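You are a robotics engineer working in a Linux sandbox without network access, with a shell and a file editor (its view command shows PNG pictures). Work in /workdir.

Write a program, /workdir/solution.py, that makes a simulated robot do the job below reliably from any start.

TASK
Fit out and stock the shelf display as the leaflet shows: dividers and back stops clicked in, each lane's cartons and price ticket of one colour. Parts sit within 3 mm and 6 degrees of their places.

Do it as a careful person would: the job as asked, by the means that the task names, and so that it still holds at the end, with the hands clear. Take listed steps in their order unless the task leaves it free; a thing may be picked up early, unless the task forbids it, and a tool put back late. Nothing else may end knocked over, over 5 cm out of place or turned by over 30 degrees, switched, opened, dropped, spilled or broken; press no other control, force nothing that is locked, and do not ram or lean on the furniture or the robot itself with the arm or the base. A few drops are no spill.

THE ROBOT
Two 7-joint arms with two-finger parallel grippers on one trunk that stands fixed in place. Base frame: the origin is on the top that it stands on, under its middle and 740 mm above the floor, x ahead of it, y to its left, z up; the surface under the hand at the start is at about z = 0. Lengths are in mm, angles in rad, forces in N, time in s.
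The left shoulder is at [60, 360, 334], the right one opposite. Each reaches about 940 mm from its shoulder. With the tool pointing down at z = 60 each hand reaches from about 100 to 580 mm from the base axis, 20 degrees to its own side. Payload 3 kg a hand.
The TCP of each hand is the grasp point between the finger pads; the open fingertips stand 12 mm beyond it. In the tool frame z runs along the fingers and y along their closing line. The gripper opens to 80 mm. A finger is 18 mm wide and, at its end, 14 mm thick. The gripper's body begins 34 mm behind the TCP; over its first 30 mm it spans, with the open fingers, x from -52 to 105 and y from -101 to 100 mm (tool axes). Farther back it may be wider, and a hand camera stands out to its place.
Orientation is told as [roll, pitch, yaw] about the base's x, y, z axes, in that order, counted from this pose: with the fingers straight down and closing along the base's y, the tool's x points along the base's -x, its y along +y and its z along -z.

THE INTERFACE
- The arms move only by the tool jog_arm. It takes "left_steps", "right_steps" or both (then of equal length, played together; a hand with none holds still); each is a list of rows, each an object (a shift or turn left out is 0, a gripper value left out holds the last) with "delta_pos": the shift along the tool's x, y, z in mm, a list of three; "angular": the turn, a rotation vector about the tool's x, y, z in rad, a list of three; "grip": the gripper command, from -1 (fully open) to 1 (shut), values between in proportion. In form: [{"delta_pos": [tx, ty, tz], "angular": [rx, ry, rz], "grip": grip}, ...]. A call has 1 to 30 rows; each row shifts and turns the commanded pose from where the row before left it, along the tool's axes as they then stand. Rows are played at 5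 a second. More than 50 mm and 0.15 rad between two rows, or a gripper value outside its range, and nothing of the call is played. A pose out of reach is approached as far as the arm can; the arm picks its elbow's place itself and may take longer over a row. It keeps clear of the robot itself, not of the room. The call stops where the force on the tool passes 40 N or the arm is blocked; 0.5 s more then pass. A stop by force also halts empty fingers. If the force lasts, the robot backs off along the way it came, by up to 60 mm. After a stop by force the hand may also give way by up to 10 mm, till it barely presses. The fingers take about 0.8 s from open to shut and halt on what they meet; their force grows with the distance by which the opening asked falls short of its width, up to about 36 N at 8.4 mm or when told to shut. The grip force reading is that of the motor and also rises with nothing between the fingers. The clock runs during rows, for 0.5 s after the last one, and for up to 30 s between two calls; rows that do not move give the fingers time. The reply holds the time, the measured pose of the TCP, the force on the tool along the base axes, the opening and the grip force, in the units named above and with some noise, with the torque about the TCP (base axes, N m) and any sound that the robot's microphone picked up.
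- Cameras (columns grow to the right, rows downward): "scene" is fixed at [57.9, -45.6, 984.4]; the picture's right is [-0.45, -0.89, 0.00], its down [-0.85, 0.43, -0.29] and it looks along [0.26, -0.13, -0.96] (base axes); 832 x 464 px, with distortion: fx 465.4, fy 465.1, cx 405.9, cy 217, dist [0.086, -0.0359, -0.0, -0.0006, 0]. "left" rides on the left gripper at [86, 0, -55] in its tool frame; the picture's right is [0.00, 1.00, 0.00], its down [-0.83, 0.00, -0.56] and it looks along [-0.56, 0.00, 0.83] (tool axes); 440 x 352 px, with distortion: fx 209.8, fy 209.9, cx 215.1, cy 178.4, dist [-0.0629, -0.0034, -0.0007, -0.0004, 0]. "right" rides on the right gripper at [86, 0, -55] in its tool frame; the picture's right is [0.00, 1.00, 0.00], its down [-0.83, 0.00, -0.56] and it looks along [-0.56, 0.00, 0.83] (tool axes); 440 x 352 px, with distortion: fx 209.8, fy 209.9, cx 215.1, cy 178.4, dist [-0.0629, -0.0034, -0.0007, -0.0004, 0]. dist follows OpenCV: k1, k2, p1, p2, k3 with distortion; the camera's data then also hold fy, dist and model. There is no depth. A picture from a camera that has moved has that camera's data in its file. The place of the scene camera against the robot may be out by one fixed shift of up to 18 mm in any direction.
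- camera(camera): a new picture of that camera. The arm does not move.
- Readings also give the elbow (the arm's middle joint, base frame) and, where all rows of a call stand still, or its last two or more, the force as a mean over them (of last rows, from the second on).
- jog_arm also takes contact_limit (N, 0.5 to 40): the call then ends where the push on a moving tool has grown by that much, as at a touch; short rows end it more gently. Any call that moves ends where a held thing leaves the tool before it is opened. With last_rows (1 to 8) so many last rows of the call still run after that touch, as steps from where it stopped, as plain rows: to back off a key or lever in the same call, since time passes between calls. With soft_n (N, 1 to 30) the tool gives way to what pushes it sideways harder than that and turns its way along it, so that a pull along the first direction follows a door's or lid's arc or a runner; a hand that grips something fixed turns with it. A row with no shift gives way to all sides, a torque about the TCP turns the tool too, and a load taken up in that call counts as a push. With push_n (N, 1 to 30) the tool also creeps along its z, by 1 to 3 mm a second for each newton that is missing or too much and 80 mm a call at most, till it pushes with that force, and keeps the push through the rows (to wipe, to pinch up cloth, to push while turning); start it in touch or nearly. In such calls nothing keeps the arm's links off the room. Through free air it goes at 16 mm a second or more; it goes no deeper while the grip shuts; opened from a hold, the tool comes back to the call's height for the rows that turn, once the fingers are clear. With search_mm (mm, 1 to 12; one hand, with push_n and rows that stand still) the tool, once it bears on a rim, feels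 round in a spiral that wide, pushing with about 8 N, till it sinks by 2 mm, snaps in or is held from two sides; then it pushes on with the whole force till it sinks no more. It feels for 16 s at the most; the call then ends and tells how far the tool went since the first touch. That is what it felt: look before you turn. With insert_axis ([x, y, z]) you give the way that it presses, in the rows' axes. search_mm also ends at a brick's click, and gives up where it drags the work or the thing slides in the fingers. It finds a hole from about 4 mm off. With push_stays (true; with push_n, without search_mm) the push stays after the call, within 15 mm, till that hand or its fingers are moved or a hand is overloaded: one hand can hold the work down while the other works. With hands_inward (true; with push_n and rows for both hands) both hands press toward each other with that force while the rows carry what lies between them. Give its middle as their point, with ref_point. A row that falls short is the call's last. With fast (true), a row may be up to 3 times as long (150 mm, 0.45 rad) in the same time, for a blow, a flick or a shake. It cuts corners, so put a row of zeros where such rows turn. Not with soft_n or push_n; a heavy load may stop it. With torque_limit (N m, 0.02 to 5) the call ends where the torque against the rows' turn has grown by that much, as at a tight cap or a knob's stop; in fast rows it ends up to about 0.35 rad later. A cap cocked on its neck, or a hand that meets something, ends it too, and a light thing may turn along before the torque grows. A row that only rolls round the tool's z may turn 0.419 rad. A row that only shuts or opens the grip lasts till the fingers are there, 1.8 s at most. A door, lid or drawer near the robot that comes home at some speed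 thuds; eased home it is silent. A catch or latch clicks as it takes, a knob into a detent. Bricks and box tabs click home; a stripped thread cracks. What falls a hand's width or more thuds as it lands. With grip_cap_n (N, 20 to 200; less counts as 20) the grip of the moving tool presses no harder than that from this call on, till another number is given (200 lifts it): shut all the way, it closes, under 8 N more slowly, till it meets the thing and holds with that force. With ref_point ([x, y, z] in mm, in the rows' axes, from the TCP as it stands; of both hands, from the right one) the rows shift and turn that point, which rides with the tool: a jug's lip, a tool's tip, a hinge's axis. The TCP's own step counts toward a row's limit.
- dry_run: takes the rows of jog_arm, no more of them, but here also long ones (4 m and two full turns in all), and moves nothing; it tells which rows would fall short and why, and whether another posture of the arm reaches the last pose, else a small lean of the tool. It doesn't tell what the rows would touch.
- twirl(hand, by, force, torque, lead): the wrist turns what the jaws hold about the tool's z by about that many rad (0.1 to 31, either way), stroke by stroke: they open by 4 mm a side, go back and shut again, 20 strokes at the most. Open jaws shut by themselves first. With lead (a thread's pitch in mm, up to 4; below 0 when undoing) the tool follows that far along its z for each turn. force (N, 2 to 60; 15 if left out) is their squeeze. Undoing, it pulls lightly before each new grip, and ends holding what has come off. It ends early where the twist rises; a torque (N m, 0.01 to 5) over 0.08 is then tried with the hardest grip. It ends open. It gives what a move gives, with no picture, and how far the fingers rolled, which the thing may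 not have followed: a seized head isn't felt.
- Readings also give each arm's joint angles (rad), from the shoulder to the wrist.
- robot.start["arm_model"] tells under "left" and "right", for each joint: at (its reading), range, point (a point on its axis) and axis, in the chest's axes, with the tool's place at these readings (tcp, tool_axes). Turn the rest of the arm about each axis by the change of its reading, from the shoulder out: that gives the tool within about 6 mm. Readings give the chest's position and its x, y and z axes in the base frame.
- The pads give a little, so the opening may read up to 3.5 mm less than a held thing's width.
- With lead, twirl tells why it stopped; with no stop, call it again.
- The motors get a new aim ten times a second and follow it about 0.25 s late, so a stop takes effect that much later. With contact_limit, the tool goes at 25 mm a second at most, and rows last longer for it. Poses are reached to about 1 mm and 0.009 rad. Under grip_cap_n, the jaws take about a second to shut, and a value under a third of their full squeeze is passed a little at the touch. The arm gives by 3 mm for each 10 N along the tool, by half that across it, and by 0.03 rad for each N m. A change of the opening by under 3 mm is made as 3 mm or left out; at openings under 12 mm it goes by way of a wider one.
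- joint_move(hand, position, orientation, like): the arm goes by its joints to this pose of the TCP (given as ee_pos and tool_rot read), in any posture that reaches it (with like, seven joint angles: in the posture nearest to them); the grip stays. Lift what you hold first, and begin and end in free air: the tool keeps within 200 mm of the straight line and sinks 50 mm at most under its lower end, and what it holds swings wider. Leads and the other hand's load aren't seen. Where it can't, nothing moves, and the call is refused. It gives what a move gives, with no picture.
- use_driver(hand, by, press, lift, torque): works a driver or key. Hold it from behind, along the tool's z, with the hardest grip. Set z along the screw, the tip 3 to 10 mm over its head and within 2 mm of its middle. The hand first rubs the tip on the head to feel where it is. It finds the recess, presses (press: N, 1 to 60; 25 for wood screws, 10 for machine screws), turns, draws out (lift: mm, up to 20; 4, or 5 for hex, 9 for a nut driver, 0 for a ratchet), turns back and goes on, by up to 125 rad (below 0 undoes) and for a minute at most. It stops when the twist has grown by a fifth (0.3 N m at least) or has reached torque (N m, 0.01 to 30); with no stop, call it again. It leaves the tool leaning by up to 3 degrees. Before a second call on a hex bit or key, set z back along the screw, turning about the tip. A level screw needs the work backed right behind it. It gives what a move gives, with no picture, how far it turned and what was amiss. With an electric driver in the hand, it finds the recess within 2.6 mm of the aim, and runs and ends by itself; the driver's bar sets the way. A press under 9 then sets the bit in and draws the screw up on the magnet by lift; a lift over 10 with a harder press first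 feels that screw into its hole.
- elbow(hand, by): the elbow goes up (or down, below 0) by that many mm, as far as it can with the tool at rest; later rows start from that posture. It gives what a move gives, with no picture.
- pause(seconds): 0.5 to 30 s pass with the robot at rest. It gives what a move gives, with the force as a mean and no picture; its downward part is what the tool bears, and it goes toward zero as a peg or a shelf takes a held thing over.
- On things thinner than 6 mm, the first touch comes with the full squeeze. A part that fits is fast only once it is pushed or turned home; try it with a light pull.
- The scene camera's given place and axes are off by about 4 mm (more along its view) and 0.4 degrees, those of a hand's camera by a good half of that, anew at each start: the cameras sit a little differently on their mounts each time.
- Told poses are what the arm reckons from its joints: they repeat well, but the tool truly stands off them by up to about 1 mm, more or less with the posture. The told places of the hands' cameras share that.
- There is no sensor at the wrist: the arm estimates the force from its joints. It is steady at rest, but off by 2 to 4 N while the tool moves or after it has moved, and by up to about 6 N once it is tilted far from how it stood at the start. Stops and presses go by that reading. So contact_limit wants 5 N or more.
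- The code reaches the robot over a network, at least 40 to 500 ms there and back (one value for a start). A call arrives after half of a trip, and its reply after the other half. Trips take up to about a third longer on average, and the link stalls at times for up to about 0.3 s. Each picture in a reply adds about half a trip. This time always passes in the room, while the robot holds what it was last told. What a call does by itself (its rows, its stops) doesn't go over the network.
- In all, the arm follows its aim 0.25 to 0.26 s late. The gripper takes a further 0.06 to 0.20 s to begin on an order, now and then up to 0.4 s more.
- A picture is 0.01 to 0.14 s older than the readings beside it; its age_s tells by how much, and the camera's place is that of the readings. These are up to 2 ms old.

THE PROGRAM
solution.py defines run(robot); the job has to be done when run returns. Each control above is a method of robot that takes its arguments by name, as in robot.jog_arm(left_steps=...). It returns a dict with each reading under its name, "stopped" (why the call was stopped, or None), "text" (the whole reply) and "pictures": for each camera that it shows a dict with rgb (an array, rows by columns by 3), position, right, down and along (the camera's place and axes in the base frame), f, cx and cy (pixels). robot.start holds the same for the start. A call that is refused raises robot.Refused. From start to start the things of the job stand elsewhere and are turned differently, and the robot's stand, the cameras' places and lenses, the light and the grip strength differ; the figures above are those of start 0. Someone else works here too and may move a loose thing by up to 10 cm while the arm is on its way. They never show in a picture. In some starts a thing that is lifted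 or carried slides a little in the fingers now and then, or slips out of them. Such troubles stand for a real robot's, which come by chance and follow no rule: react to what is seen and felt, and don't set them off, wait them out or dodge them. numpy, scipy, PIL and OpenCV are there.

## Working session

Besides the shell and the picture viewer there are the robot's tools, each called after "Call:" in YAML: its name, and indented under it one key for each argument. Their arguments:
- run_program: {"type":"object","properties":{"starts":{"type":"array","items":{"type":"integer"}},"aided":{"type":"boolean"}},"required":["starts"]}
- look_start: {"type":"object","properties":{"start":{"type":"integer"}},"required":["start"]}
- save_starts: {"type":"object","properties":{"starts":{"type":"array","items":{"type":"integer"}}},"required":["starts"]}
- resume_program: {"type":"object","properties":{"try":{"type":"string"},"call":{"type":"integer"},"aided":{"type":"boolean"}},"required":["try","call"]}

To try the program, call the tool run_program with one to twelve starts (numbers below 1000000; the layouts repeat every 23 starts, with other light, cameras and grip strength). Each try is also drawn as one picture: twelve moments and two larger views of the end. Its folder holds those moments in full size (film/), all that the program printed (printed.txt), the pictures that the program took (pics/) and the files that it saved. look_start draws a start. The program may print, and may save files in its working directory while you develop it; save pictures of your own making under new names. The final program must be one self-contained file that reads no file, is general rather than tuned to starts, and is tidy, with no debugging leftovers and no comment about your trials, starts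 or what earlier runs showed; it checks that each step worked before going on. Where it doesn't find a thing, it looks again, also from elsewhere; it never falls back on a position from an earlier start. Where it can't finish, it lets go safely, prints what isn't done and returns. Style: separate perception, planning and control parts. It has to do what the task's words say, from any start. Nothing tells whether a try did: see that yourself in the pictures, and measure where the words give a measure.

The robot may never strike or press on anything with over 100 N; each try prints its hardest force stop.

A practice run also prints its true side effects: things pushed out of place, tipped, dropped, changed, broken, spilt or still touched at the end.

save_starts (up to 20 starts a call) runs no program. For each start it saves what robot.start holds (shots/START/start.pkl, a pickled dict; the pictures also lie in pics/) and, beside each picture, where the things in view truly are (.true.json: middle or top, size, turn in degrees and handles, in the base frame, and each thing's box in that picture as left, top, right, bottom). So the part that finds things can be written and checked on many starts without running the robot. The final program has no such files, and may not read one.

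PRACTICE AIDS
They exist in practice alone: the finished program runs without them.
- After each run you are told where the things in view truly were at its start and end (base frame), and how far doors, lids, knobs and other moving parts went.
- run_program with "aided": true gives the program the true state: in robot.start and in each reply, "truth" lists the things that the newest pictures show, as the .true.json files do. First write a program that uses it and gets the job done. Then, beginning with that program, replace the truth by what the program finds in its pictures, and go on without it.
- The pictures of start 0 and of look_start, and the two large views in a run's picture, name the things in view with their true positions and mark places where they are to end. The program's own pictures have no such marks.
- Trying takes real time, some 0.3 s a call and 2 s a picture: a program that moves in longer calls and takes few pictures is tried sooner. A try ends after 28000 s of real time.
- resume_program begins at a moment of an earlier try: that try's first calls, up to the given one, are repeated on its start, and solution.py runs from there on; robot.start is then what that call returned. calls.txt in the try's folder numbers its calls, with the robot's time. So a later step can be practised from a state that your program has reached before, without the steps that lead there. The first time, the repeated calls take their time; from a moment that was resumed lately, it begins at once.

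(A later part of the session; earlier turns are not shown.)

```bash
cd /workdir; cat src/l_job.py; cat dev/trace.py dev/hook.py dev/load.py dev/tr.py dev/tx.sh dev/build.sh dev/dry.py dev/mock.py dev/feas.py dev/why.py
```

```text
# =============================================================================
# THE JOB
# =============================================================================

MOST_SETBACKS = 10  # for each of the leaflet's steps


class Job:
    def __init__(self, robot):
        self.rig, self.place = Rig(robot), Workplace()
        self.arms, self.watch = Arms(self.rig, self.place), Watch(self.place)
        self.handler = Handler(self.arms, self.watch)
        self.first_views = [self.rig.view(hand, robot.start["pictures"][hand]) for hand in HANDS]

    def run(self):
        self.survey()
        self.make_room()
        self.assemble()

    def assemble(self):
        for _ in range(2):
            for k, step in enumerate(STEPS):
                self.fill(step, [seat for later in STEPS[k + 1:] for seat in later])
            self.inspect()
            if not self.place.open_seats(SEATS):
                break
        for hand in HANDS:
            self.arms.park(hand)
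        for seat in self.place.open_seats(SEATS):
            print(f"Not done: the {seat.kind.name} at {seat.pose[:2, 3]} on the base.")

    def survey(self):
        rig, place, views = self.rig, self.place, self.first_views
        self._calibrate(views, {view.hand: rough_mount(view, rig.told_mount[view.hand]) for view in views}, [])
        place.note_walls(views)
        for hand in HANDS:
            self.arms.rise(hand, TALLEST + 50)
        for first, last in ((950, 190), (1080, 310)):
            views += self.arms.sweep(place.right + np.linspace(first, last, 4))
            place.note_walls(views)
            missing = place.read_survey(views)
            if not missing:
                break
        self._calibrate(views, rig.mount, place.marks())
        place.read_survey(views)

    def _calibrate(self, views, mounts, marks):
        self.rig.mount = calibrate(views, mounts, marks, self.place.things() if marks else Boxes())
        for view in views:
            view.mount_at(self.rig.mount[view.hand])

    def make_room(self):
        """Slides the base a little if it stands too near to an arm's foot."""
        home = self.place.base
        for _ in range(3):
            drag = base_drag(self.place, home)
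            if drag is None or self.attempt(self.handler.drag, *drag):
                return

    def fill(self, step, later_seats):
        place, setbacks, rescuing = self.place, 0, True
        for _ in range(6 * len(step) + MOST_SETBACKS):
            seats = place.open_seats(step)
            if self.arms.hold:
                done = self.attempt(self.handler.leave, *way_to_leave(place, self.arms.hold))
            elif not seats or setbacks >= MOST_SETBACKS:
                return
            else:
                carry = rescuing and early_carry(place, seats, later_seats)
                rescuing = bool(carry)
                carry = carry or next_carry(place, seats)
                if carry is None:
                    return
                done = self.attempt(self.handler.carry, carry)
            setbacks += not done

    def attempt(self, action, *arguments):
        """Tries an action; after a setback the hands draw back and the cameras look again."""
        try:
            action(*arguments)
            return True
        except Setback as setback:
            print(setback)
            point = setback.point
        for _ in range(3):
            try:
                self.handler.check_hold()
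                self.handler.withdraw()
                if point is not None:
                    self.look_again(point)
                break
            except Setback as setback:
                print(setback)
                point = point if setback.point is None else setback.point
        return False

    def look_again(self, point):
        place, point = self.place, np.array([*point[:2], 30.0])
        views = self.arms.look_round(point, 290, (0.0, 2.1, -2.1))
        self.watch.update(views, point, self.arms.load())
        if place.lost:
            views += self.arms.sweep(place.right + np.linspace(950, 190, 4))
            self.watch.update(views, point, self.arms.load())

    def inspect(self):
        self.look_again(self.place.base[:3, 3])


def run(robot):
    Job(robot).run()


# ---- development tracing (not part of the final program) ----
import pickle as _pk
def _P(T): return np.array([*T[:3,3],np.degrees(yaw_of(T)),np.degrees(np.arccos(min(T[2,2],1)))]).round(1)
def _D(T): return np.array([*T[:3,3],*np.degrees(rotvec_of(T[:3,:3]))]).round(1)
_LOG=open('trace.txt','w'); _J=[None]; _STATES={}
def note(*a):
    r=_J[0].rig.robot if _J[0] else None
    print(f"{r.n:4d} {r.last['t']:6.1f}" if r else '',*a,file=_LOG,flush=True)
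_KINDS={k.name:k for k in (DIVIDER,STOP,FENCE,CARTON,TICKET,HEADER)}
_TN={'divider':'divider','back stop':'stop','fence':'fence','carton':'carton','ticket':'ticket','header':'header'}
def _truth(part,where,reach=150):
    T=[t for t in (_J[0].rig.robot.truth or []) if _TN.get(part.kind.name,'base') in t['name']]
    m=apply(where,part.kind.middle)
    if not T: return ''
    t=min(T,key=lambda t:np.linalg.norm(np.array(t['centre'])-m)); d=np.array(t['centre'])-m
    if np.linalg.norm(d)>reach: return ''
    dy=(t['yaw']-np.degrees(yaw_of(where))+90)%180-90
    return f"| true {d.round(1)} dyaw {dy:.0f} tilt {t.get('tilt')}/{np.degrees(np.arccos(min(where[2,2],1))):.0f}"
def _wrap(cls,name,after=None,before=None):
    f=getattr(cls,name)
    def g(self,*a,**k):
        m=before(self,*a,**k) if before else None
        r=f(self,*a,**k)
        if after: after(self,m,r,*a,**k)
        return r
    setattr(cls,name,g)
def _acc(a): return f"{a.hand} c{a.cost:.1f} w{a.grasp.width:.0f} o{a.opening:.1f} tip{apply(a.grasp.tool,(0,0,12)).round(0)} lean{np.degrees(np.arccos(min(1,-a.tools[-1][2,2]))):.0f} n{len(a.tools)} h{a.height:.0f} q{a.joints[0].round(1)}"
def _state():
    j=_J[0]; d=dict(j.place.__dict__)
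    for key in('parts','lost'): d[key]=[(p.kind.name,p.colour,p.pose,SEATS.index(p.seat) if p.seat else None) for p in d[key]]
    _STATES[j.rig.robot.n]=dict(place=d,mount=j.rig.mount); _pk.dump(_STATES,open('states.pkl','wb'))
def _carry(self,c,*a):
    _state(); TAG[0]=c.source.part.name
    note(f"CARRY {c.source.part.name} {_P(c.source.where)} -> {_P(c.target.where)} {'seat' if c.target.seat else 'rest'} {'HANDOVER' if c.handover else ''} cost {c.cost:.1f}\n      take {_acc(c.take)}\n      leave {_acc(c.leave)}")
_wrap(Handler,'carry',before=_carry); _wrap(Handler,'drag',before=_carry)
_wrap(Job,'__init__',after=lambda s,m,r,*a:_J.__setitem__(0,s))
_wrap(Job,'look_again',before=lambda s,p:(_state(),note('LOOK AGAIN',p.round(),[q.name for q in s.place.lost])))
_wrap(Job,'survey',after=lambda s,m,r:note('SURVEYED',s.place.lanes,len(s.place.parts),_P(s.place.base)))
_wrap(Watch,'locate',before=lambda s,p,*a,**k:p.pose,after=lambda s,m,r,p,v,doubt,*a,**k:(doubt!=6.0 or len(v)>1 or r.match<SURE and r.seen>=ENOUGH_EDGES) and note(f"  locate{doubt:.0f}{'F' if k.get('free') else ''} {p.name} {_P(m)[:2]} {_D(inverse(m)@r.pose)} m{r.match:.2f} n{r.seen}",_truth(p,r.pose)))
_wrap(Watch,'locate_base',before=lambda s,*a:s.place.base,after=lambda s,m,r,*a:note('  base',None if r is None else _D(inverse(m)@r),_LAST[0]))
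_wrap(Watch,'locate_held',after=lambda s,m,r,p,h,v:note('  held',_D(r@inverse(h)),_LAST[-2:],_truth(p,v.tool@r)))
_wrap(Watch,'locate_offered',after=lambda s,m,r,p,w,*a:note('  offered',_D(inverse(w)@r),_LAST[0],_truth(p,r)))
_wrap(Watch,'review',after=lambda s,m,r,*a:r and note('  CHANGED',[(p.name,_P(p.pose),p in s.place.lost,_truth(p,p.pose)) for p in r]))
_wrap(Handler,'leave',before=lambda s,st,a:s.arms.hold.tries and note('  RELEAVE',_P(st.where),_acc(a)))
_wrap(Setback,'__init__',after=lambda s,m,r,*a:note('SETBACK',a[0]))
_fit=fit; _LAST=['','']
def fit(*a,**k):
    r=_fit(*a,**k); _LAST[:]=[f'm{r.match:.2f} n{r.seen}',*_LAST[-1:],f'm{r.match:.2f}']; return r
_GOAL=[None]
_wrap(Handler,'_insert',before=lambda s,t,st:_GOAL.__setitem__(0,(t[-1],st)),after=lambda s,m,r,*a:_GOAL.__setitem__(0,None))
def _jog(s,m,r,h,*a,**k):
    st=(s.reply['stopped'] or '').replace('stopped in ','').replace('the force on the tool changed by as much as was asked; the commanded pose now lies on the row\'s line, as far along as the tool got','touch')
    extra=s.reply['text'].split('chest axes')[-1].split('\n')[1:]
    if _GOAL[0]:
        g,station=_GOAL[0]; e=station.where[:3,:3].T@(s.tool(h)[:3,3]-g[:3,3])
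        if e[2]<station.rim+3 or st: note('   ins',e.round(1),s.force(h),{x:y for x,y in k.items() if x in('push_n','search_mm')} or '',st,extra or '')
    elif st or extra: note('   jog',s.tool(h)[:3,3],s.force(h),st,extra or '')
_wrap(Rig,'jog',after=_jog)
_wrap(Rig,'set_fingers',after=lambda s,m,r,h,o,**k:(o==0 or s.reply['stopped']) and note('  shut',s.opening(h),s.reply[h+'_gripper_force'],s.force(h),s.reply['stopped'] or ''))
def restore(job,state):
    d=dict(state['place'])
    for key in('parts','lost'): d[key]=[Part(_KINDS[k],c,T,None if s is None else SEATS[s]) for k,c,T,s in d[key]]
    job.place.__dict__.update(d); job.rig.mount=state['mount']


import pickle as _pk, time as _tm, traceback as _tb
np.set_printoptions(precision=1,suppress=True,linewidth=170)
class _Rec:
    def __init__(s,r):
        s._r=r; s.start=r.start; s.Refused=r.Refused; s.last=r.start; s.shots=[]; s.n=0; s.log=[]; s.truth=r.start.get('truth')
        if not all(h in (r.start.get('pictures') or {}) for h in HANDS):
            s.start=s.last=dict(r.pause(seconds=0.5)); s.start['pictures']={h:r.camera(camera=h)['pictures'][h] for h in HANDS}; s.n=3
        for h in HANDS: s._keep(h,s.start)
    def _keep(s,c,r):
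        d=dict(r['pictures'][c]); d['rgb']=cv2.imencode('.png',d['rgb'])[1]; d.update(cam=c,truth=r.get('truth'),call=s.n,tag=TAG[0],read={k:v for k,v in s.last.items() if k not in('pictures','truth')}); s.shots.append(d)
    def __getattr__(s,k):
        f=getattr(s._r,k)
        def g(**a):
            try: r=f(**a)
            except s.Refused as e: print('refused',s.n,k,str(e)[:200],np.round(a.get('like',0),2)); raise
            s.n+=1
            if k=='camera': s._keep(a['camera'],r); s.truth=r.get('truth')
            elif k!='dry_run': s.last=r; s.log.append((s.n,k,a,{k:v for k,v in r.items() if k not in('pictures','truth')}))
            return r
        return g
TAG=['']
_run=run
def run(robot):
    rec=_Rec(robot); t0=_tm.time(); c0=_tm.process_time()
    try: _run(rec)
    except Exception: print(_tb.format_exc()[-900:])
    finally:
        _pk.dump(rec.shots,open('shots.pkl','wb')); _pk.dump(rec.log,open('log.pkl','wb')); print('real %.0f cpu %.0f sim %.0f calls %d pics %d'%(_tm.time()-t0,_tm.process_time()-c0,rec.last['t'],rec.n,len(rec.shots)))
import glob,pickle,sys,time,json
_src=''.join(open(f).read() for f in sorted(glob.glob('/workdir/src/*.py')))
open('/tmp/_all.py','w').write(_src)
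exec(compile(_src,'/tmp/_all.py','exec'))
np.set_printoptions(precision=2,suppress=True,linewidth=170)
def rundir(run): return glob.glob(f'/workdir/runs/{run:03d}_*')[0] if isinstance(run,int) else f'/workdir/runs/{run[0]:03d}_start{run[1]}'
def log(run): return pickle.load(open(rundir(run)+'/log.pkl','rb'))
def startof(run): return int(rundir(run).split('start')[-1].split('_')[0])
def shots(run):
    S=pickle.load(open(rundir(run)+'/shots.pkl','rb'))
    for s in S:
        if s['rgb'].ndim<3: s['rgb']=cv2.imdecode(s['rgb'],1)
    return S
def start(s): return pickle.load(open(f'/workdir/shots/{s}/start.pkl','rb'))
def toolof(rd,h): return pose(rd[h+'_ee_pos'],Rotation.from_euler('xyz',rd[h+'_tool_rot']).as_matrix()@TOOL_DOWN)
class _R: pass
def rigof(st):
    r=_R(); r.start=st; return Rig(r)
def viewsof(run,calib=True,S=None,ncal=10):
    S=shots(run) if S is None else S
    if isinstance(run,int) and run<10: g=rigof(start(startof(run)))
    else: g=rigof({**S[0]['read'],'pictures':{'left':S[0],'right':S[1]}})
    V=[]
    for s in S:
        if s['cam']=='scene': continue
        g.reply=s['read']; v=g.view(s['cam'],s); v.truth=s['truth']; v.tag=s.get('tag'); v.call=s.get('call'); V.append(v)
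    if calib:
        for h in HANDS:
            W=[v for v in V[:ncal] if v.hand==h and v.opening>60]
            if W: g.mount[h]=rough_mount(W[0],g.told_mount[h])
        g.mount=calibrate([v for v in V[:ncal] if v.opening>60],g.mount,[])
        for v in V: v.mount_at(g.mount[v.hand])
    return g,V
def save(ims,cols,name='/tmp/v.png'):
    ims=list(ims)
    H=max(i.shape[0] for i in ims);W=max(i.shape[1] for i in ims)
    ims=[np.pad(i,((0,H-i.shape[0]),(0,W-i.shape[1]),(0,0))) for i in ims]
    while len(ims)%cols: ims.append(np.zeros_like(ims[0]))
    cv2.imwrite(name,np.vstack([np.hstack(ims[i:i+cols]) for i in range(0,len(ims),cols)])[:,:,::-1])
def draw(v,trs=(),sc=3,crop=None,gain=1.3,text=None):
    im=cv2.resize((np.clip(v.rgb/255*gain,0,1)**.8*255).astype(np.uint8),None,fx=sc,fy=sc,interpolation=cv2.INTER_CUBIC)
    for t in trs:
        for p,m in zip(t.pixel,t.matched()):
            cv2.circle(im,tuple(np.round(((p+.5)*sc-.5)*16).astype(int)),16 if sc>1.5 else 8,(0,255,0) if m>.4 else (255,0,0),-1,cv2.LINE_AA,4)
    if crop: im=im[int(max(crop[2],0)*sc):int(crop[3]*sc),int(max(crop[0],0)*sc):int(crop[1]*sc)]
    im=np.ascontiguousarray(im[::-1,::-1])
    if text is not None: cv2.putText(im,str(text),(4,16),0,.5,(255,255,0),1,cv2.LINE_AA)
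    return im
def P(T): return None if T is None else np.array([*T[:3,3],np.degrees(yaw_of(T)),np.degrees(np.arccos(min(T[2,2],1)))]).round(1)
def D(T): return np.array([*T[:3,3],*np.degrees(rotvec_of(T[:3,:3]))]).round(2)
def layout(n):
    d=pickle.load(open(f'/workdir/dev/lay/{n}.pkl','rb')); W=Workplace(); K={k.name:k for k in (DIVIDER,STOP,FENCE,CARTON,TICKET,HEADER)}
    W.__dict__.update(d); W.parts=[Part(K[k],c,T) for k,c,T in d['parts']]; return W
KINDS={k.name:k for k in (DIVIDER,STOP,FENCE,CARTON,TICKET,HEADER)}
def states(run): return pickle.load(open(rundir(run)+'/states.pkl','rb'))
def placeof(state):
    W=Workplace(); d=dict(state['place'])
    for key in('parts','lost'): d[key]=[Part(KINDS[k],c,T,None if s is None else SEATS[s]) for k,c,T,s in d[key]]
    W.__dict__.update(d); return W
class Run:
    """lazy views of a traced run, by call number"""
    def __init__(s,run):
        s.S=pickle.load(open(rundir(run)+'/shots.pkl','rb')); s.st=states(run); s.by={x['call']:x for x in s.S[2:]}
        a=[dict(x,rgb=cv2.imdecode(x['rgb'],1)) for x in s.S[:2]]
        s.rig=rigof({**a[0]['read'],'pictures':{'left':a[0],'right':a[1]}}); s.rig.mount=s.st[min(s.st)]['mount']; s.first=a
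        s.trace=open(rundir(run)+'/trace.txt').read().split('\n')
    def view(s,call):
        x=s.by[call]; s.rig.reply=x['read']; v=s.rig.view(x['cam'],dict(x,rgb=cv2.imdecode(x['rgb'],1))); v.truth=x['truth']; v.call=call; return v
    def calls(s,a,b): return [c for c in s.by if a<=c<=b]
    def place(s,call): return placeof(s.st[max(k for k in s.st if k<=call)])
def truepose(t,kind): return pose(np.array(t['centre'])-kind.middle,rot_z(np.radians(t['yaw'])))
def overlay(v,part,where,others=Boxes(),**k):
    return draw(v,[Traces(v,part.edges.at(where),others+part.kind.boxes.at(where),3)],**k)
# compact view of a trace: python3 dev/tr.py RUN START [from to] ; one line per carry
import sys,re,glob
f=glob.glob(f'/workdir/runs/{int(sys.argv[1]):03d}_start{sys.argv[2]}*/trace.txt')[0]
lo,hi=(int(sys.argv[3]),int(sys.argv[4])) if len(sys.argv)>4 else (0,1e9)
out='';n=0
def sq(s): return re.sub(r'\s+',' ',s).replace('[ ','[').replace(' ]',']').replace('. ',' ').replace('.]',']')
for l in open(f):
    m=re.match(r'\s*(\d+)\s+([\d.]+) (.*)',l)
    if m: n=int(m[1]); t=m[3].strip()
    else: t=l.strip()
    if not lo<=n<=hi: continue
    t=sq(t)
    if t.startswith('CARRY'): out+=f"\n{n} "+re.sub(r'\[(-?\d+)\S* (-?\d+)\S* [^\]]*\]',r'(\1,\2)',t[6:]).replace('cost ','c').replace('-> ','>').replace(' seat','')
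    elif t.startswith(('take','leave')): w=t.split(); out+=f" {w[1][0]}"+(f"{w[3]}<{re.search(r'lean(\d+)',t)[1]}" if w[0]=='leave' else '')
    elif t.startswith('shut'): out+=' g'+t.split()[1]
    elif t.startswith('ins'):
        e=re.search(r'\[(.*?)\]',t)[1].split()
        if 'touch' in t or 'push_n' in t: out+=(' T' if 'push_n' not in t else ' S' if 'search' in t else ' P')+(','.join(e) if 'push_n' not in t else e[2])+('!' if 'snap' in t else '')
    elif t.startswith('held'):
        e=[float(x) for x in re.search(r'\[(.*?)\]',t)[1].split()]
        if max(map(abs,e[:3]))>1.2 or max(map(abs,e[3:]))>1.2: out+=' HELD'+str(e).replace(' ','')
    elif t.startswith('locate3F'): out+=' V'+re.findall(r'\[(.*?)\]',t)[1].replace(' ',',')+re.search(r' (m-?[\d.]+)',t)[1]
    elif t.startswith('SETBACK'): out+=' **'+t[12:60]
    elif t.startswith('RELEAVE'): out+=f'\n   {n} re'
    elif t.startswith('jog'): out+=' J('+t[4:110]+')'
print(out)
#!/bin/bash
# tx.sh RUN START FROM TO [grep -v pattern]
awk -v a=$3 -v b=$4 '{ if ($1+0>0) n=$1+0; if (n>=a && n<=b) print }' /workdir/runs/$(printf %03d $1)_start$2*/trace.txt | grep -v "${5:-zzzz}" | sed -E 's/ +/ /g; s/\[ /[/g; s/ \]/]/g; s/\. / /g; s/array//g' | cut -c1-${W:-170}
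#!/bin/bash
# build.sh [extra.py ...]  -> development build with tracing
cd /workdir; cat src/*.py dev/trace.py "$@" dev/hook.py > solution.py; python3 -m py_compile solution.py && echo built
# control flow on the kinematic mock, perception stubbed
exec(open('/workdir/dev/load.py').read()); exec(open('/workdir/dev/mock.py').read())
n=int(sys.argv[1]); m=Mock(n if n in(0,1,2) else 0); job=Job(m); job.place.__dict__.update(layout(n).__dict__)
Watch.locate=lambda s,p,*a,**k:Fit(p.pose,1.,100); Watch.locate_base=lambda s,*a:s.place.base
Watch.locate_held=lambda s,p,h,v:h; Watch.locate_offered=lambda s,p,w,*a:w; Watch.review=lambda s,*a:[]
Handler._is_gripping=lambda *a:True
_c=Handler.carry
def c(s,carry): t=m.t; _c(s,carry); print(carry.source.part.name,carry.take.hand,'H' if carry.handover else '',round(m.t-t),end='; ',flush=True)
Handler.carry=c
for h in HANDS: job.arms.rise(h,320)
t=time.time(); job.make_room(); job.assemble(); print('\ncpu',time.time()-t,'sim',m.t,'calls',m.calls)
class Mock:
    """kinematics only; pictures are the start's with the moved camera"""
    class Refused(Exception): pass
    def __init__(s,n):
        s.start=start(n); s.q={h:np.array(s.start[h+'_joint angles']) for h in HANDS}; s.gap={h:80. for h in HANDS}; s.t=0; s.calls=0
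        s.mount=Rig(s).told_mount; s.aim={h:tool_pose(h,s.q[h]) for h in HANDS}; s.trail=[]
    def reply(s):
        r={'t':s.t,'stopped':None,'text':''}; s.calls+=1
        for h in HANDS:
            T=tool_pose(h,s.q[h]); r.update({h+'_ee_pos':T[:3,3],h+'_tool_rot':Rotation.from_matrix(T[:3,:3]@TOOL_DOWN).as_euler('xyz'),h+'_joint angles':s.q[h].copy(),h+'_finger_gap':s.gap[h],h+'_force':np.zeros(3)})
        return r
    def joint_move(s,hand,position,orientation,like):
        s.t+=1+np.abs(like-s.q[hand]).max()/.75; s.q[hand]=np.array(like); s.aim[hand]=tool_pose(hand,s.q[hand]); return s.reply()
    def jog_arm(s,left_steps=None,right_steps=None,**k):
        for h,rows in (('left',left_steps),('right',right_steps)):
            for r in rows or []:
                s.aim[h]=s.aim[h]@pose(r.get('delta_pos',(0,0,0)),rot_of(r.get('angular',(0,0,0)))); s.q[h],ok=follow(h,s.q[h],s.aim[h]); s.t+=.2
                if not ok or limit_margin(s.q[h])<0: print('  mock: row fell short',h,s.q[h])
                if 'grip' in r: s.gap[h]=40*(1-r['grip'])
        s.t+=.5; return s.reply()
    def camera(s,camera):
        C=tool_pose(camera,s.q[camera])@s.mount[camera]; s.trail.append((camera,C))
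        return {'pictures':{camera:{**s.start['pictures'][camera],'position':C[:3,3],'right':C[:3,0],'down':C[:3,1],'along':C[:3,2]}}}
exec(open('/workdir/dev/load.py').read())
def lean(a): return round(float(np.degrees(np.arccos(min(1,-a.tools[-1][2,2])))))
def fl(a): return ('F' if abs(a.joints[0][4])>1.7 else '')+('*' if len(a.tools)>2 else '')+('_' if a.height<100 else '')+(f"<{lean(a)}" if lean(a) else '')
def desc(c): return c.source.part.kind.name[0]+f"{c.take.cost+c.leave.cost+c.take.grasp.cost:.0f}"+c.take.hand[0]+(c.leave.hand[0] if c.handover else '')+fl(c.take)+'/'+fl(c.leave)
def do(c):
    p=c.source.part; p.pose=c.target.where; p.seat=c.target.seat
if __name__=='__main__':
  for n in ([int(a) for a in sys.argv[2:]] or list(range(23)))[int(sys.argv[1])::2]:
    W=layout(n); out=[]; t=time.time(); N=0
    d=base_drag(W,W.base)
    if d: out.append(f"DRAG {crampedness(W.base):.0f}>{crampedness(d[1][-1]):.0f} {d[0].source.part.name[:6]} {D(inverse(W.base)@d[1][-1])[[0,1,5]].round()}"); W.base=d[1][-1]
    for k,step in enumerate(STEPS):
        for _ in range(4):
            c=early_carry(W,step,[s for st in STEPS[k+1:] for s in st])
            if not c: break
            out.append('[early '+desc(c)+']'); do(c); N+=1
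        for _ in range(12):
            seats=[s for s in step if not any(p.seat is s for p in W.parts)]
            if not seats: break
            c=next_carry(W,seats)
            if not c:
                out.append('FAIL '+seats[0].kind.name+str([s.pose[0,3] for s in seats])); W=W.filled(seats); break
            if not c.target.seat: out.append('['+desc(c)+']')
            elif c.cost>5.5: out.append(desc(c))
            do(c); N+=1
    print(n,f'{time.time()-t:.0f}s N{N}',' '.join(out),flush=True)
def why(W,p,where=None,hands=HANDS,taking=True,top=12,grasps=None):
    s=Station(W,p,p.pose if where is None else where); rows=[]
    for g in grasps or GRASPS[p.kind]:
        T=s.where@g.tool
        if T[2,2]>-.45: continue
        pal=PALM.at(T); gaps=[pal.gap(b) for b in (s.room,W.things([p]),FOOT_ROOM)]
        fg=finger_boxes(g.width+(5 if taking else 3.2)).at(T).gap(s.fine)
        for h in hands:
            Q=postures(h,T,144); sp=s.spaces[h]
            if not len(Q): continue
            c=sp.clearance(Q,True); k=c.argmax(); q=Q[k]
            pl=sphere_places(h,q); outer=(sp.link>=2)&(sp.link<7)
            rm=(sp.obstacles.distance(pl[outer]).min(-1)-sp.radius[outer]).min()
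            acc=min(gaps)>2 and s.allows(g,taking) and s.least_cost(h,g)<np.inf and s.access(h,g)
            rows.append((min(min(gaps)-2,fg+3,c[k]-8),f"{h[0]} w{g.width} tip{apply(g.tool,(0,0,12)).round(0)} z{g.tool[:3,2].round(1)} x{T[:2,0].round(1)} palm room/things/foot {np.round(gaps)} fing {fg:.1f} arm {c[k]:.0f} (room {rm:.0f}) q{q.round(1)} {acc and round(acc.cost,1)}"))
    for r in sorted(rows,key=lambda r:-r[0])[:top]: print('  %.0f'%r[0],r[1])
def near(W,xy,kind): return min((p for p in W.parts if p.kind is kind),key=lambda p:np.linalg.norm(p.pose[:2,3]-xy))
def built(W,steps):
    done=[]
    for step in STEPS[:steps]:
        for seat in step:
            p=next(p for p in W.parts if p.kind is seat.kind and p.colour==seat.colour(W.lanes) and p not in done); p.pose=W.base@seat.pose; done.append(p)
    return W
```

```bash
cd /workdir; ls runs/021_start0* ; python3 dev/tr.py 21 1 | cut -c1-260 | head -70
```

```text
calls.txt
film
film.png
log.pkl
pics
printed.txt
shots.pkl
solution.py
states.pkl
trace.txt

26 divider (292,177) >(449,-156) c1.0 r rw7<0 g7.0 **green carton has moved
   74 re **green carton has moved
   106 re **green carton has moved
   138 re **green carton has moved
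   170 re T-0.4,0.4,0.1 V-0.5,0.1,-0.3,-0,0.3,0.2m0.90
185 divider (290,131) >(449,-156) c0.9 r rw7<0 g7.0 **green carton has moved
   232 re **green carton has moved
   264 re **green carton has moved
   296 re **green carton has moved
   328 re T-0.3,-0.1,-0 V-0.4,-0.5,-0.1,-0.3,0.2,0.2m0.91
343 divider (288,85) >(449,-156) c2.0 l lw7<0 g7.0 **green carton has moved
   379 re **green carton has moved
   399 re **green carton has moved
   419 re **green carton has moved
   439 re T0.1,0.1,-0.3 V0.1,-0.1,-0.2,-0.5,0.2,0.1m0.83
457 back stop (305,-377) >(350,-188) c1.7 l lw4<0 g3.4 T-0,0.3,1.7 P1.5 P1.3 P0.4! V1.5,0.1,-0.7,0.2,-1.1,-0.1m0.59
492 back stop (275,-524) >(414,-189) c4.5 r rw4<15 g4.0 T-0,-0.4,2.1 P1.8 P0.7! V-1.6,0.4,-0.3,0.3,0.2,-0.2m0.54
533 back stop (256,-437) >(282,-185) HANDOVER c11.4 r lw4<0 g36.0 g3.4 T0,0.5,2.7 P2.4 P2.3 P1.4! V-1,0.3,-0.4,0.2,0.3,0.2m0.57
597 fence (242,-363) >(351,-88) c3.7 l lw44<8 **fence is not seen where it was
610 orange carton (385,-326) >(348,-150) c0.9 l lw34<0 g33.1 V-2.2,0.4,-1.4,-0.2,0.7,0.8m0.76
641 blue carton (467,-528) >(415,-152) c0.9 r rw34<0 g33.4 T-0.3,-0.5,-0.7 V-1.4,0.6,-0.8,0.3,0.2,0m0.75
677 green carton (449,-300) >(284,-148) c1.3 l lw34<0 **blue carton has moved
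697 green carton (449,-300) >(284,-149) c1.3 l lw34<0 g33.0 HELD[-2.0,0.4,2.8,0.0,0.5,0.1] **green carton needs another way down
   717 re V-0.3,0.3,-2,0.4,-0.7,-0.2m0.73
735 orange carton (401,-475) >(350,-113) c2.0 r rw50<0 g49.0 HELD[-1.6,0.2,0.6,0.1,0.3,-0.0] V0.3,0,-0.1,-1.7,-0.2,-0m0.71
773 blue carton (470,-419) >(416,-114) c1.4 r rw50<0 g48.7 HELD[-1.7,0.3,0.9,-0.1,0.2,0.1] V0.4,-0.9,-0.1,-2.5,-0.2,-0.3m0.87
805 green carton (405,-401) >(285,-110) c2.6 r rw50<8 g48.7 T-0.3,0.4,13 **green carton did not go home
   833 re T0,-0.5,11.9 **green carton did not go home
   854 re T-0,-1.1,12 **green carton did not go home
   874 re T-0.3,0.1,12.4 **green carton did not go home
   888 re V0.7,0.2,-0.5,-0.2,0,-0.2m0.76
902 green carton (550,133) >(285,-110) c2.3 l lw50<0 g48.7 HELD[-3.8,0.3,2.1,0.1,0.5,0.0] **green carton needs another way down
   927 re T-0.7,-0.4,11 **green carton did not go home
   940 re T-0.4,0.7,11.6 **green carton did not go home
   953 re T-0,-0.5,11.4 **green carton did not go home
   966 re V-0.2,1.2,-1.3,0.7,0.1,0.3m0.75
986 green carton (550,133) >(284,-110) c3.3 r rw50<0 g48.7 HELD[-1.3,0.2,0.7,-0.1,0.3,-0.0] V0.4,0.3,-0.8,-1.9,-0.4,0.4m0.87
1028 orange ticket (165,-501) >(352,-64) c7.4 r rw48<14 **orange ticket is not seen where it was
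1061 orange ticket (165,-501) >(352,-65) c7.4 r rw48<14 **orange ticket is not seen where it was
1094 orange ticket (165,-501) >(352,-65) c7.4 r rw48<14 **orange ticket is not seen where it was
1126 orange ticket (165,-501) >(352,-65) c7.4 r rw48<14 **orange ticket is not seen where it was
1159 orange ticket (165,-501) >(352,-65) c7.4 r rw48<14 **orange ticket is not seen where it was
1190 orange ticket (165,-501) >(352,-65) c7.4 r rw48<14 **orange ticket is not seen where it was
1222 orange ticket (165,-502) >(352,-65) c6.5 r rw48<14 **orange ticket is not seen where it was
1254 orange ticket (165,-502) >(352,-65) c6.5 r rw48<14 **orange ticket is not seen where it was
1287 orange ticket (165,-502) >(352,-65) c6.5 r rw48<14 **orange ticket is not seen where it was
1319 orange ticket (165,-502) >(352,-65) c6.5 r rw48<14 **orange ticket is not seen where it was
1351 header (444,100) >(347,-239) c0.8 l lw4<0 g4.0 T0.3,0.5,20.1 S0.3 V-0.7,-1.5,-0.2,-1.9,0.6,-0m0.43
1417 orange ticket (165,-502) >(352,-64) c4.9 r rw48<40 **blue ticket has moved
1454 orange ticket (165,-502) >(352,-65) c4.9 r rw48<40 **blue ticket has moved
1491 orange ticket (165,-502) >(352,-64) c4.9 r rw48<40 **blue ticket has moved
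1528 orange ticket (165,-502) >(352,-64) c4.9 r rw48<40 **blue ticket has moved
1565 orange ticket (165,-502) >(352,-65) c4.9 r rw48<40 **blue ticket has moved
1602 orange ticket (165,-502) >(352,-65) c4.9 r rw48<40 **blue ticket has moved
1639 orange ticket (165,-502) >(352,-65) c4.9 r rw48<40 **blue ticket has moved
1676 orange ticket (165,-502) >(352,-64) c4.9 r rw48<40 **blue ticket has moved
1713 orange ticket (165,-502) >(352,-64) c4.9 r rw48<40 **blue ticket has moved
1750 orange ticket (165,-502) >(352,-64) c4.9 r rw48<40 **blue ticket has moved
```

```bash
cd /workdir; python3 dev/tr.py 21 2 | cut -c1-260 | head -60
```

```text
25 divider (227,222) >(304,-40) c1.2 r rw7<0 g6.9 T0.2,-0.2,0! V-0.1,-0,0.3,0.1,0.2,0m0.88
55 divider (230,176) >(304,-106) c1.7 r rw7<0 g6.9 T-0.1,-0.3,1.6 P0.6! V-0.3,-0.2,0.1,-0.1,0.4,0.1m0.85
86 divider (232,130) >(304,-172) c2.6 r rw7<0 g6.9 T0.1,-0.1,0.2! V-0.5,-0.2,-0.1,-0.3,0.5,-0.1m0.86
121 divider (235,84) >(304,-238) c2.4 l lw7<0 g6.9 **green carton has moved
   157 re **green carton has moved
   176 re **green carton has moved
   195 re **green carton has moved
   214 re T0.4,0.9,0.1 V-0.3,0.8,0.2,-0.1,0.2,0.1m0.56
232 divider (235,84) >(305,-238) c2.4 l lw7<0 g6.9 **green carton has moved
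   260 re **green carton has moved
   279 re **green carton has moved
   298 re **green carton has moved
   317 re T-0.2,0,-0 V-0.7,-0.3,0.1,-0.4,0.2,0.1m0.59
335 divider (235,84) >(305,-238) c2.4 l lw7<0 g6.9 **green carton has moved
   363 re **green carton has moved
   382 re **green carton has moved
   401 re **green carton has moved
   420 re T-0.5,-0.1,0 V-0.4,0.3,0.3,0.1,0.1,0m0.57
438 back stop (319,-387) >(338,-139) c1.6 l lw4<0 g3.3 T0.6,0.1,1.3 P1 P0.7 P-0.1! V0.1,0.5,-0.4,0.5,-0.6,-0.6m0.06 **back stop is not seen to stand as it was put
487 back stop (316,-462) >(338,-72) c2.8 l lw4<30 g4.0 P0.5 P-0.4! V0.3,0,-0.7,-0.1,-0.3,0m-0.30 **back stop is not seen to stand as it was put
537 back stop (313,-274) >(338,-204) HANDOVER c8.4 l rw4<0 g36.0 g3.3 HELD[0.5,0.1,5.8,0.1,-0.8,-0.1] **back stop needs another way down
   581 re T0.8,-0.1,-0.5! V-0.4,0,-0.2,-0.2,0.8,-0.2m0.57
598 fence (252,-459) >(240,-139) c5.6 r rw3<30 g2.6 T-0,-0.3,0.3 V-0.3,0.2,-0,0.5,0.1,0.3m0.58
639 orange carton (538,-497) >(301,-139) c2.4 r rw50<0 g48.8 **right arm was stopped (right hand): the held thi **orange carton slipped out of the fingers
662 orange carton (103,-232) >(301,-139) c3.1 l lw34<30 g33.0 HELD[-1.3,0.2,4.2,0.2,3.3,-0.0] **orange carton needs another way down
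   685 re V0.5,0.2,-0.2,0.1,-0.1,-0.5m0.51
704 blue carton (550,-385) >(301,-73) c1.9 r rw34<0 g33.0 HELD[-1.0,0.1,7.6,0.0,-0.2,0.0] **blue carton needs another way down
   728 re T0.3,0.1,-1.3 V-1.8,-0.4,-0.7,-0.4,0.5,0.3m0.72
746 green carton (404,-382) >(301,-205) c2.0 l lw50<8 g48.8 HELD[-1.4,-0.5,0.3,0.2,-0.2,-0.0] V0.3,0.2,-1.1,-0,0.3,-0.1m0.60
787 orange carton (471,-60) >(264,-139) c6.4 l lw50<60 g48.8 V0,-0.1,-0.1,0.3,-0.2,-0.1m0.62
823 blue carton (191,-564) >(265,-73) c6.2 r rw50<15 **blue carton has moved
865 blue carton (191,-565) >(265,-72) c6.2 r rw50<15 **blue carton has moved
904 blue carton (191,-565) >(264,-73) c6.2 r rw50<15 **blue carton has moved
942 blue carton (192,-565) >(265,-73) c6.1 r rw50<15 **blue carton has moved
981 blue carton (192,-565) >(264,-73) c6.2 r rw50<15 **blue carton has moved **ve of the right arm was refused
1020 blue carton (192,-565) >(264,-73) c6.2 r rw50<15 **blue carton has moved
1059 blue carton (192,-565) >(265,-73) c6.2 r rw50<15 **blue carton has moved
1098 blue carton (191,-565) >(265,-73) c6.2 r rw50<15 **blue carton has moved
1137 blue carton (191,-565) >(265,-73) c6.2 r rw50<15 **blue carton has moved
1174 blue carton (192,-565) >(265,-73) c6.2 r rw50<15 **blue carton has moved **ve of the right arm was refused
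1212 blue ticket (207,-382) >(216,-73) c5.1 l lw48<22 **blue ticket is not seen where it was
1247 blue ticket (207,-382) >(216,-73) c5.1 l lw48<22 **blue ticket is not seen where it was
1282 blue ticket (207,-382) >(216,-73) c5.1 l lw48<22 **blue ticket is not seen where it was
1317 blue ticket (207,-382) >(216,-73) c5.1 l lw48<22 **blue ticket is not seen where it was
1352 blue ticket (207,-382) >(216,-73) c5.1 l lw48<22 **blue ticket is not seen where it was
1387 blue ticket (207,-382) >(216,-73) c5.1 l lw48<22 **blue ticket is not seen where it was
1422 blue ticket (207,-382) >(216,-72) c5.1 l lw48<22 **blue ticket is not seen where it was
1457 blue ticket (207,-382) >(216,-73) c5.1 l lw48<22 **blue ticket is not seen where it was
1492 blue ticket (207,-382) >(216,-73) c5.1 l lw48<22 **blue ticket is not seen where it was
1527 blue ticket (207,-382) >(216,-73) c5.1 l lw48<22 **blue ticket is not seen where it was
1562 header (386,161) >(390,-139) c1.0 l lw4<0 g4.0 T0.4,0.6,20.2 S0 V-0.3,-1.2,-0.2,-1.6,0.3,0.2m0.66
1626 blue carton (191,-565) >(264,-73) c6.9 r rw50<15 g48.8 HELD[-2.4,-0.1,0.9,0.1,0.1,0.0] V-0.4,-0.7,-1.4,0.5,0.5,0.3m0.70
1670 green carton (441,-314) >(265,-205) c2.5 l lw50<0 g48.8 HELD[-2.0,0.3,1.8,-0.4,0.6,0.1] V-0.7,-1.1,-1,-2.7,0.2,-0m0.84
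1707 blue ticket (207,-382) >(216,-74) c5.4 l lw48<22 **blue ticket is not seen where it was
1739 blue ticket (207,-382) >(216,-73) c5.4 l lw48<22 **blue ticket is not seen where it was
1774 blue ticket (207,-382) >(216,-73) c5.4 l lw48<22 **blue ticket is not seen where it was
1809 blue ticket (207,-382) >(216,-73) c5.4 l lw48<22 **blue ticket is not seen where it was
1844 blue ticket (207,-382) >(216,-73) c5.4 l lw48<22 **blue ticket is not seen where it was
1879 blue ticket (207,-382) >(216,-73) c5.4 l lw48<22 **blue ticket is not seen where it was
```

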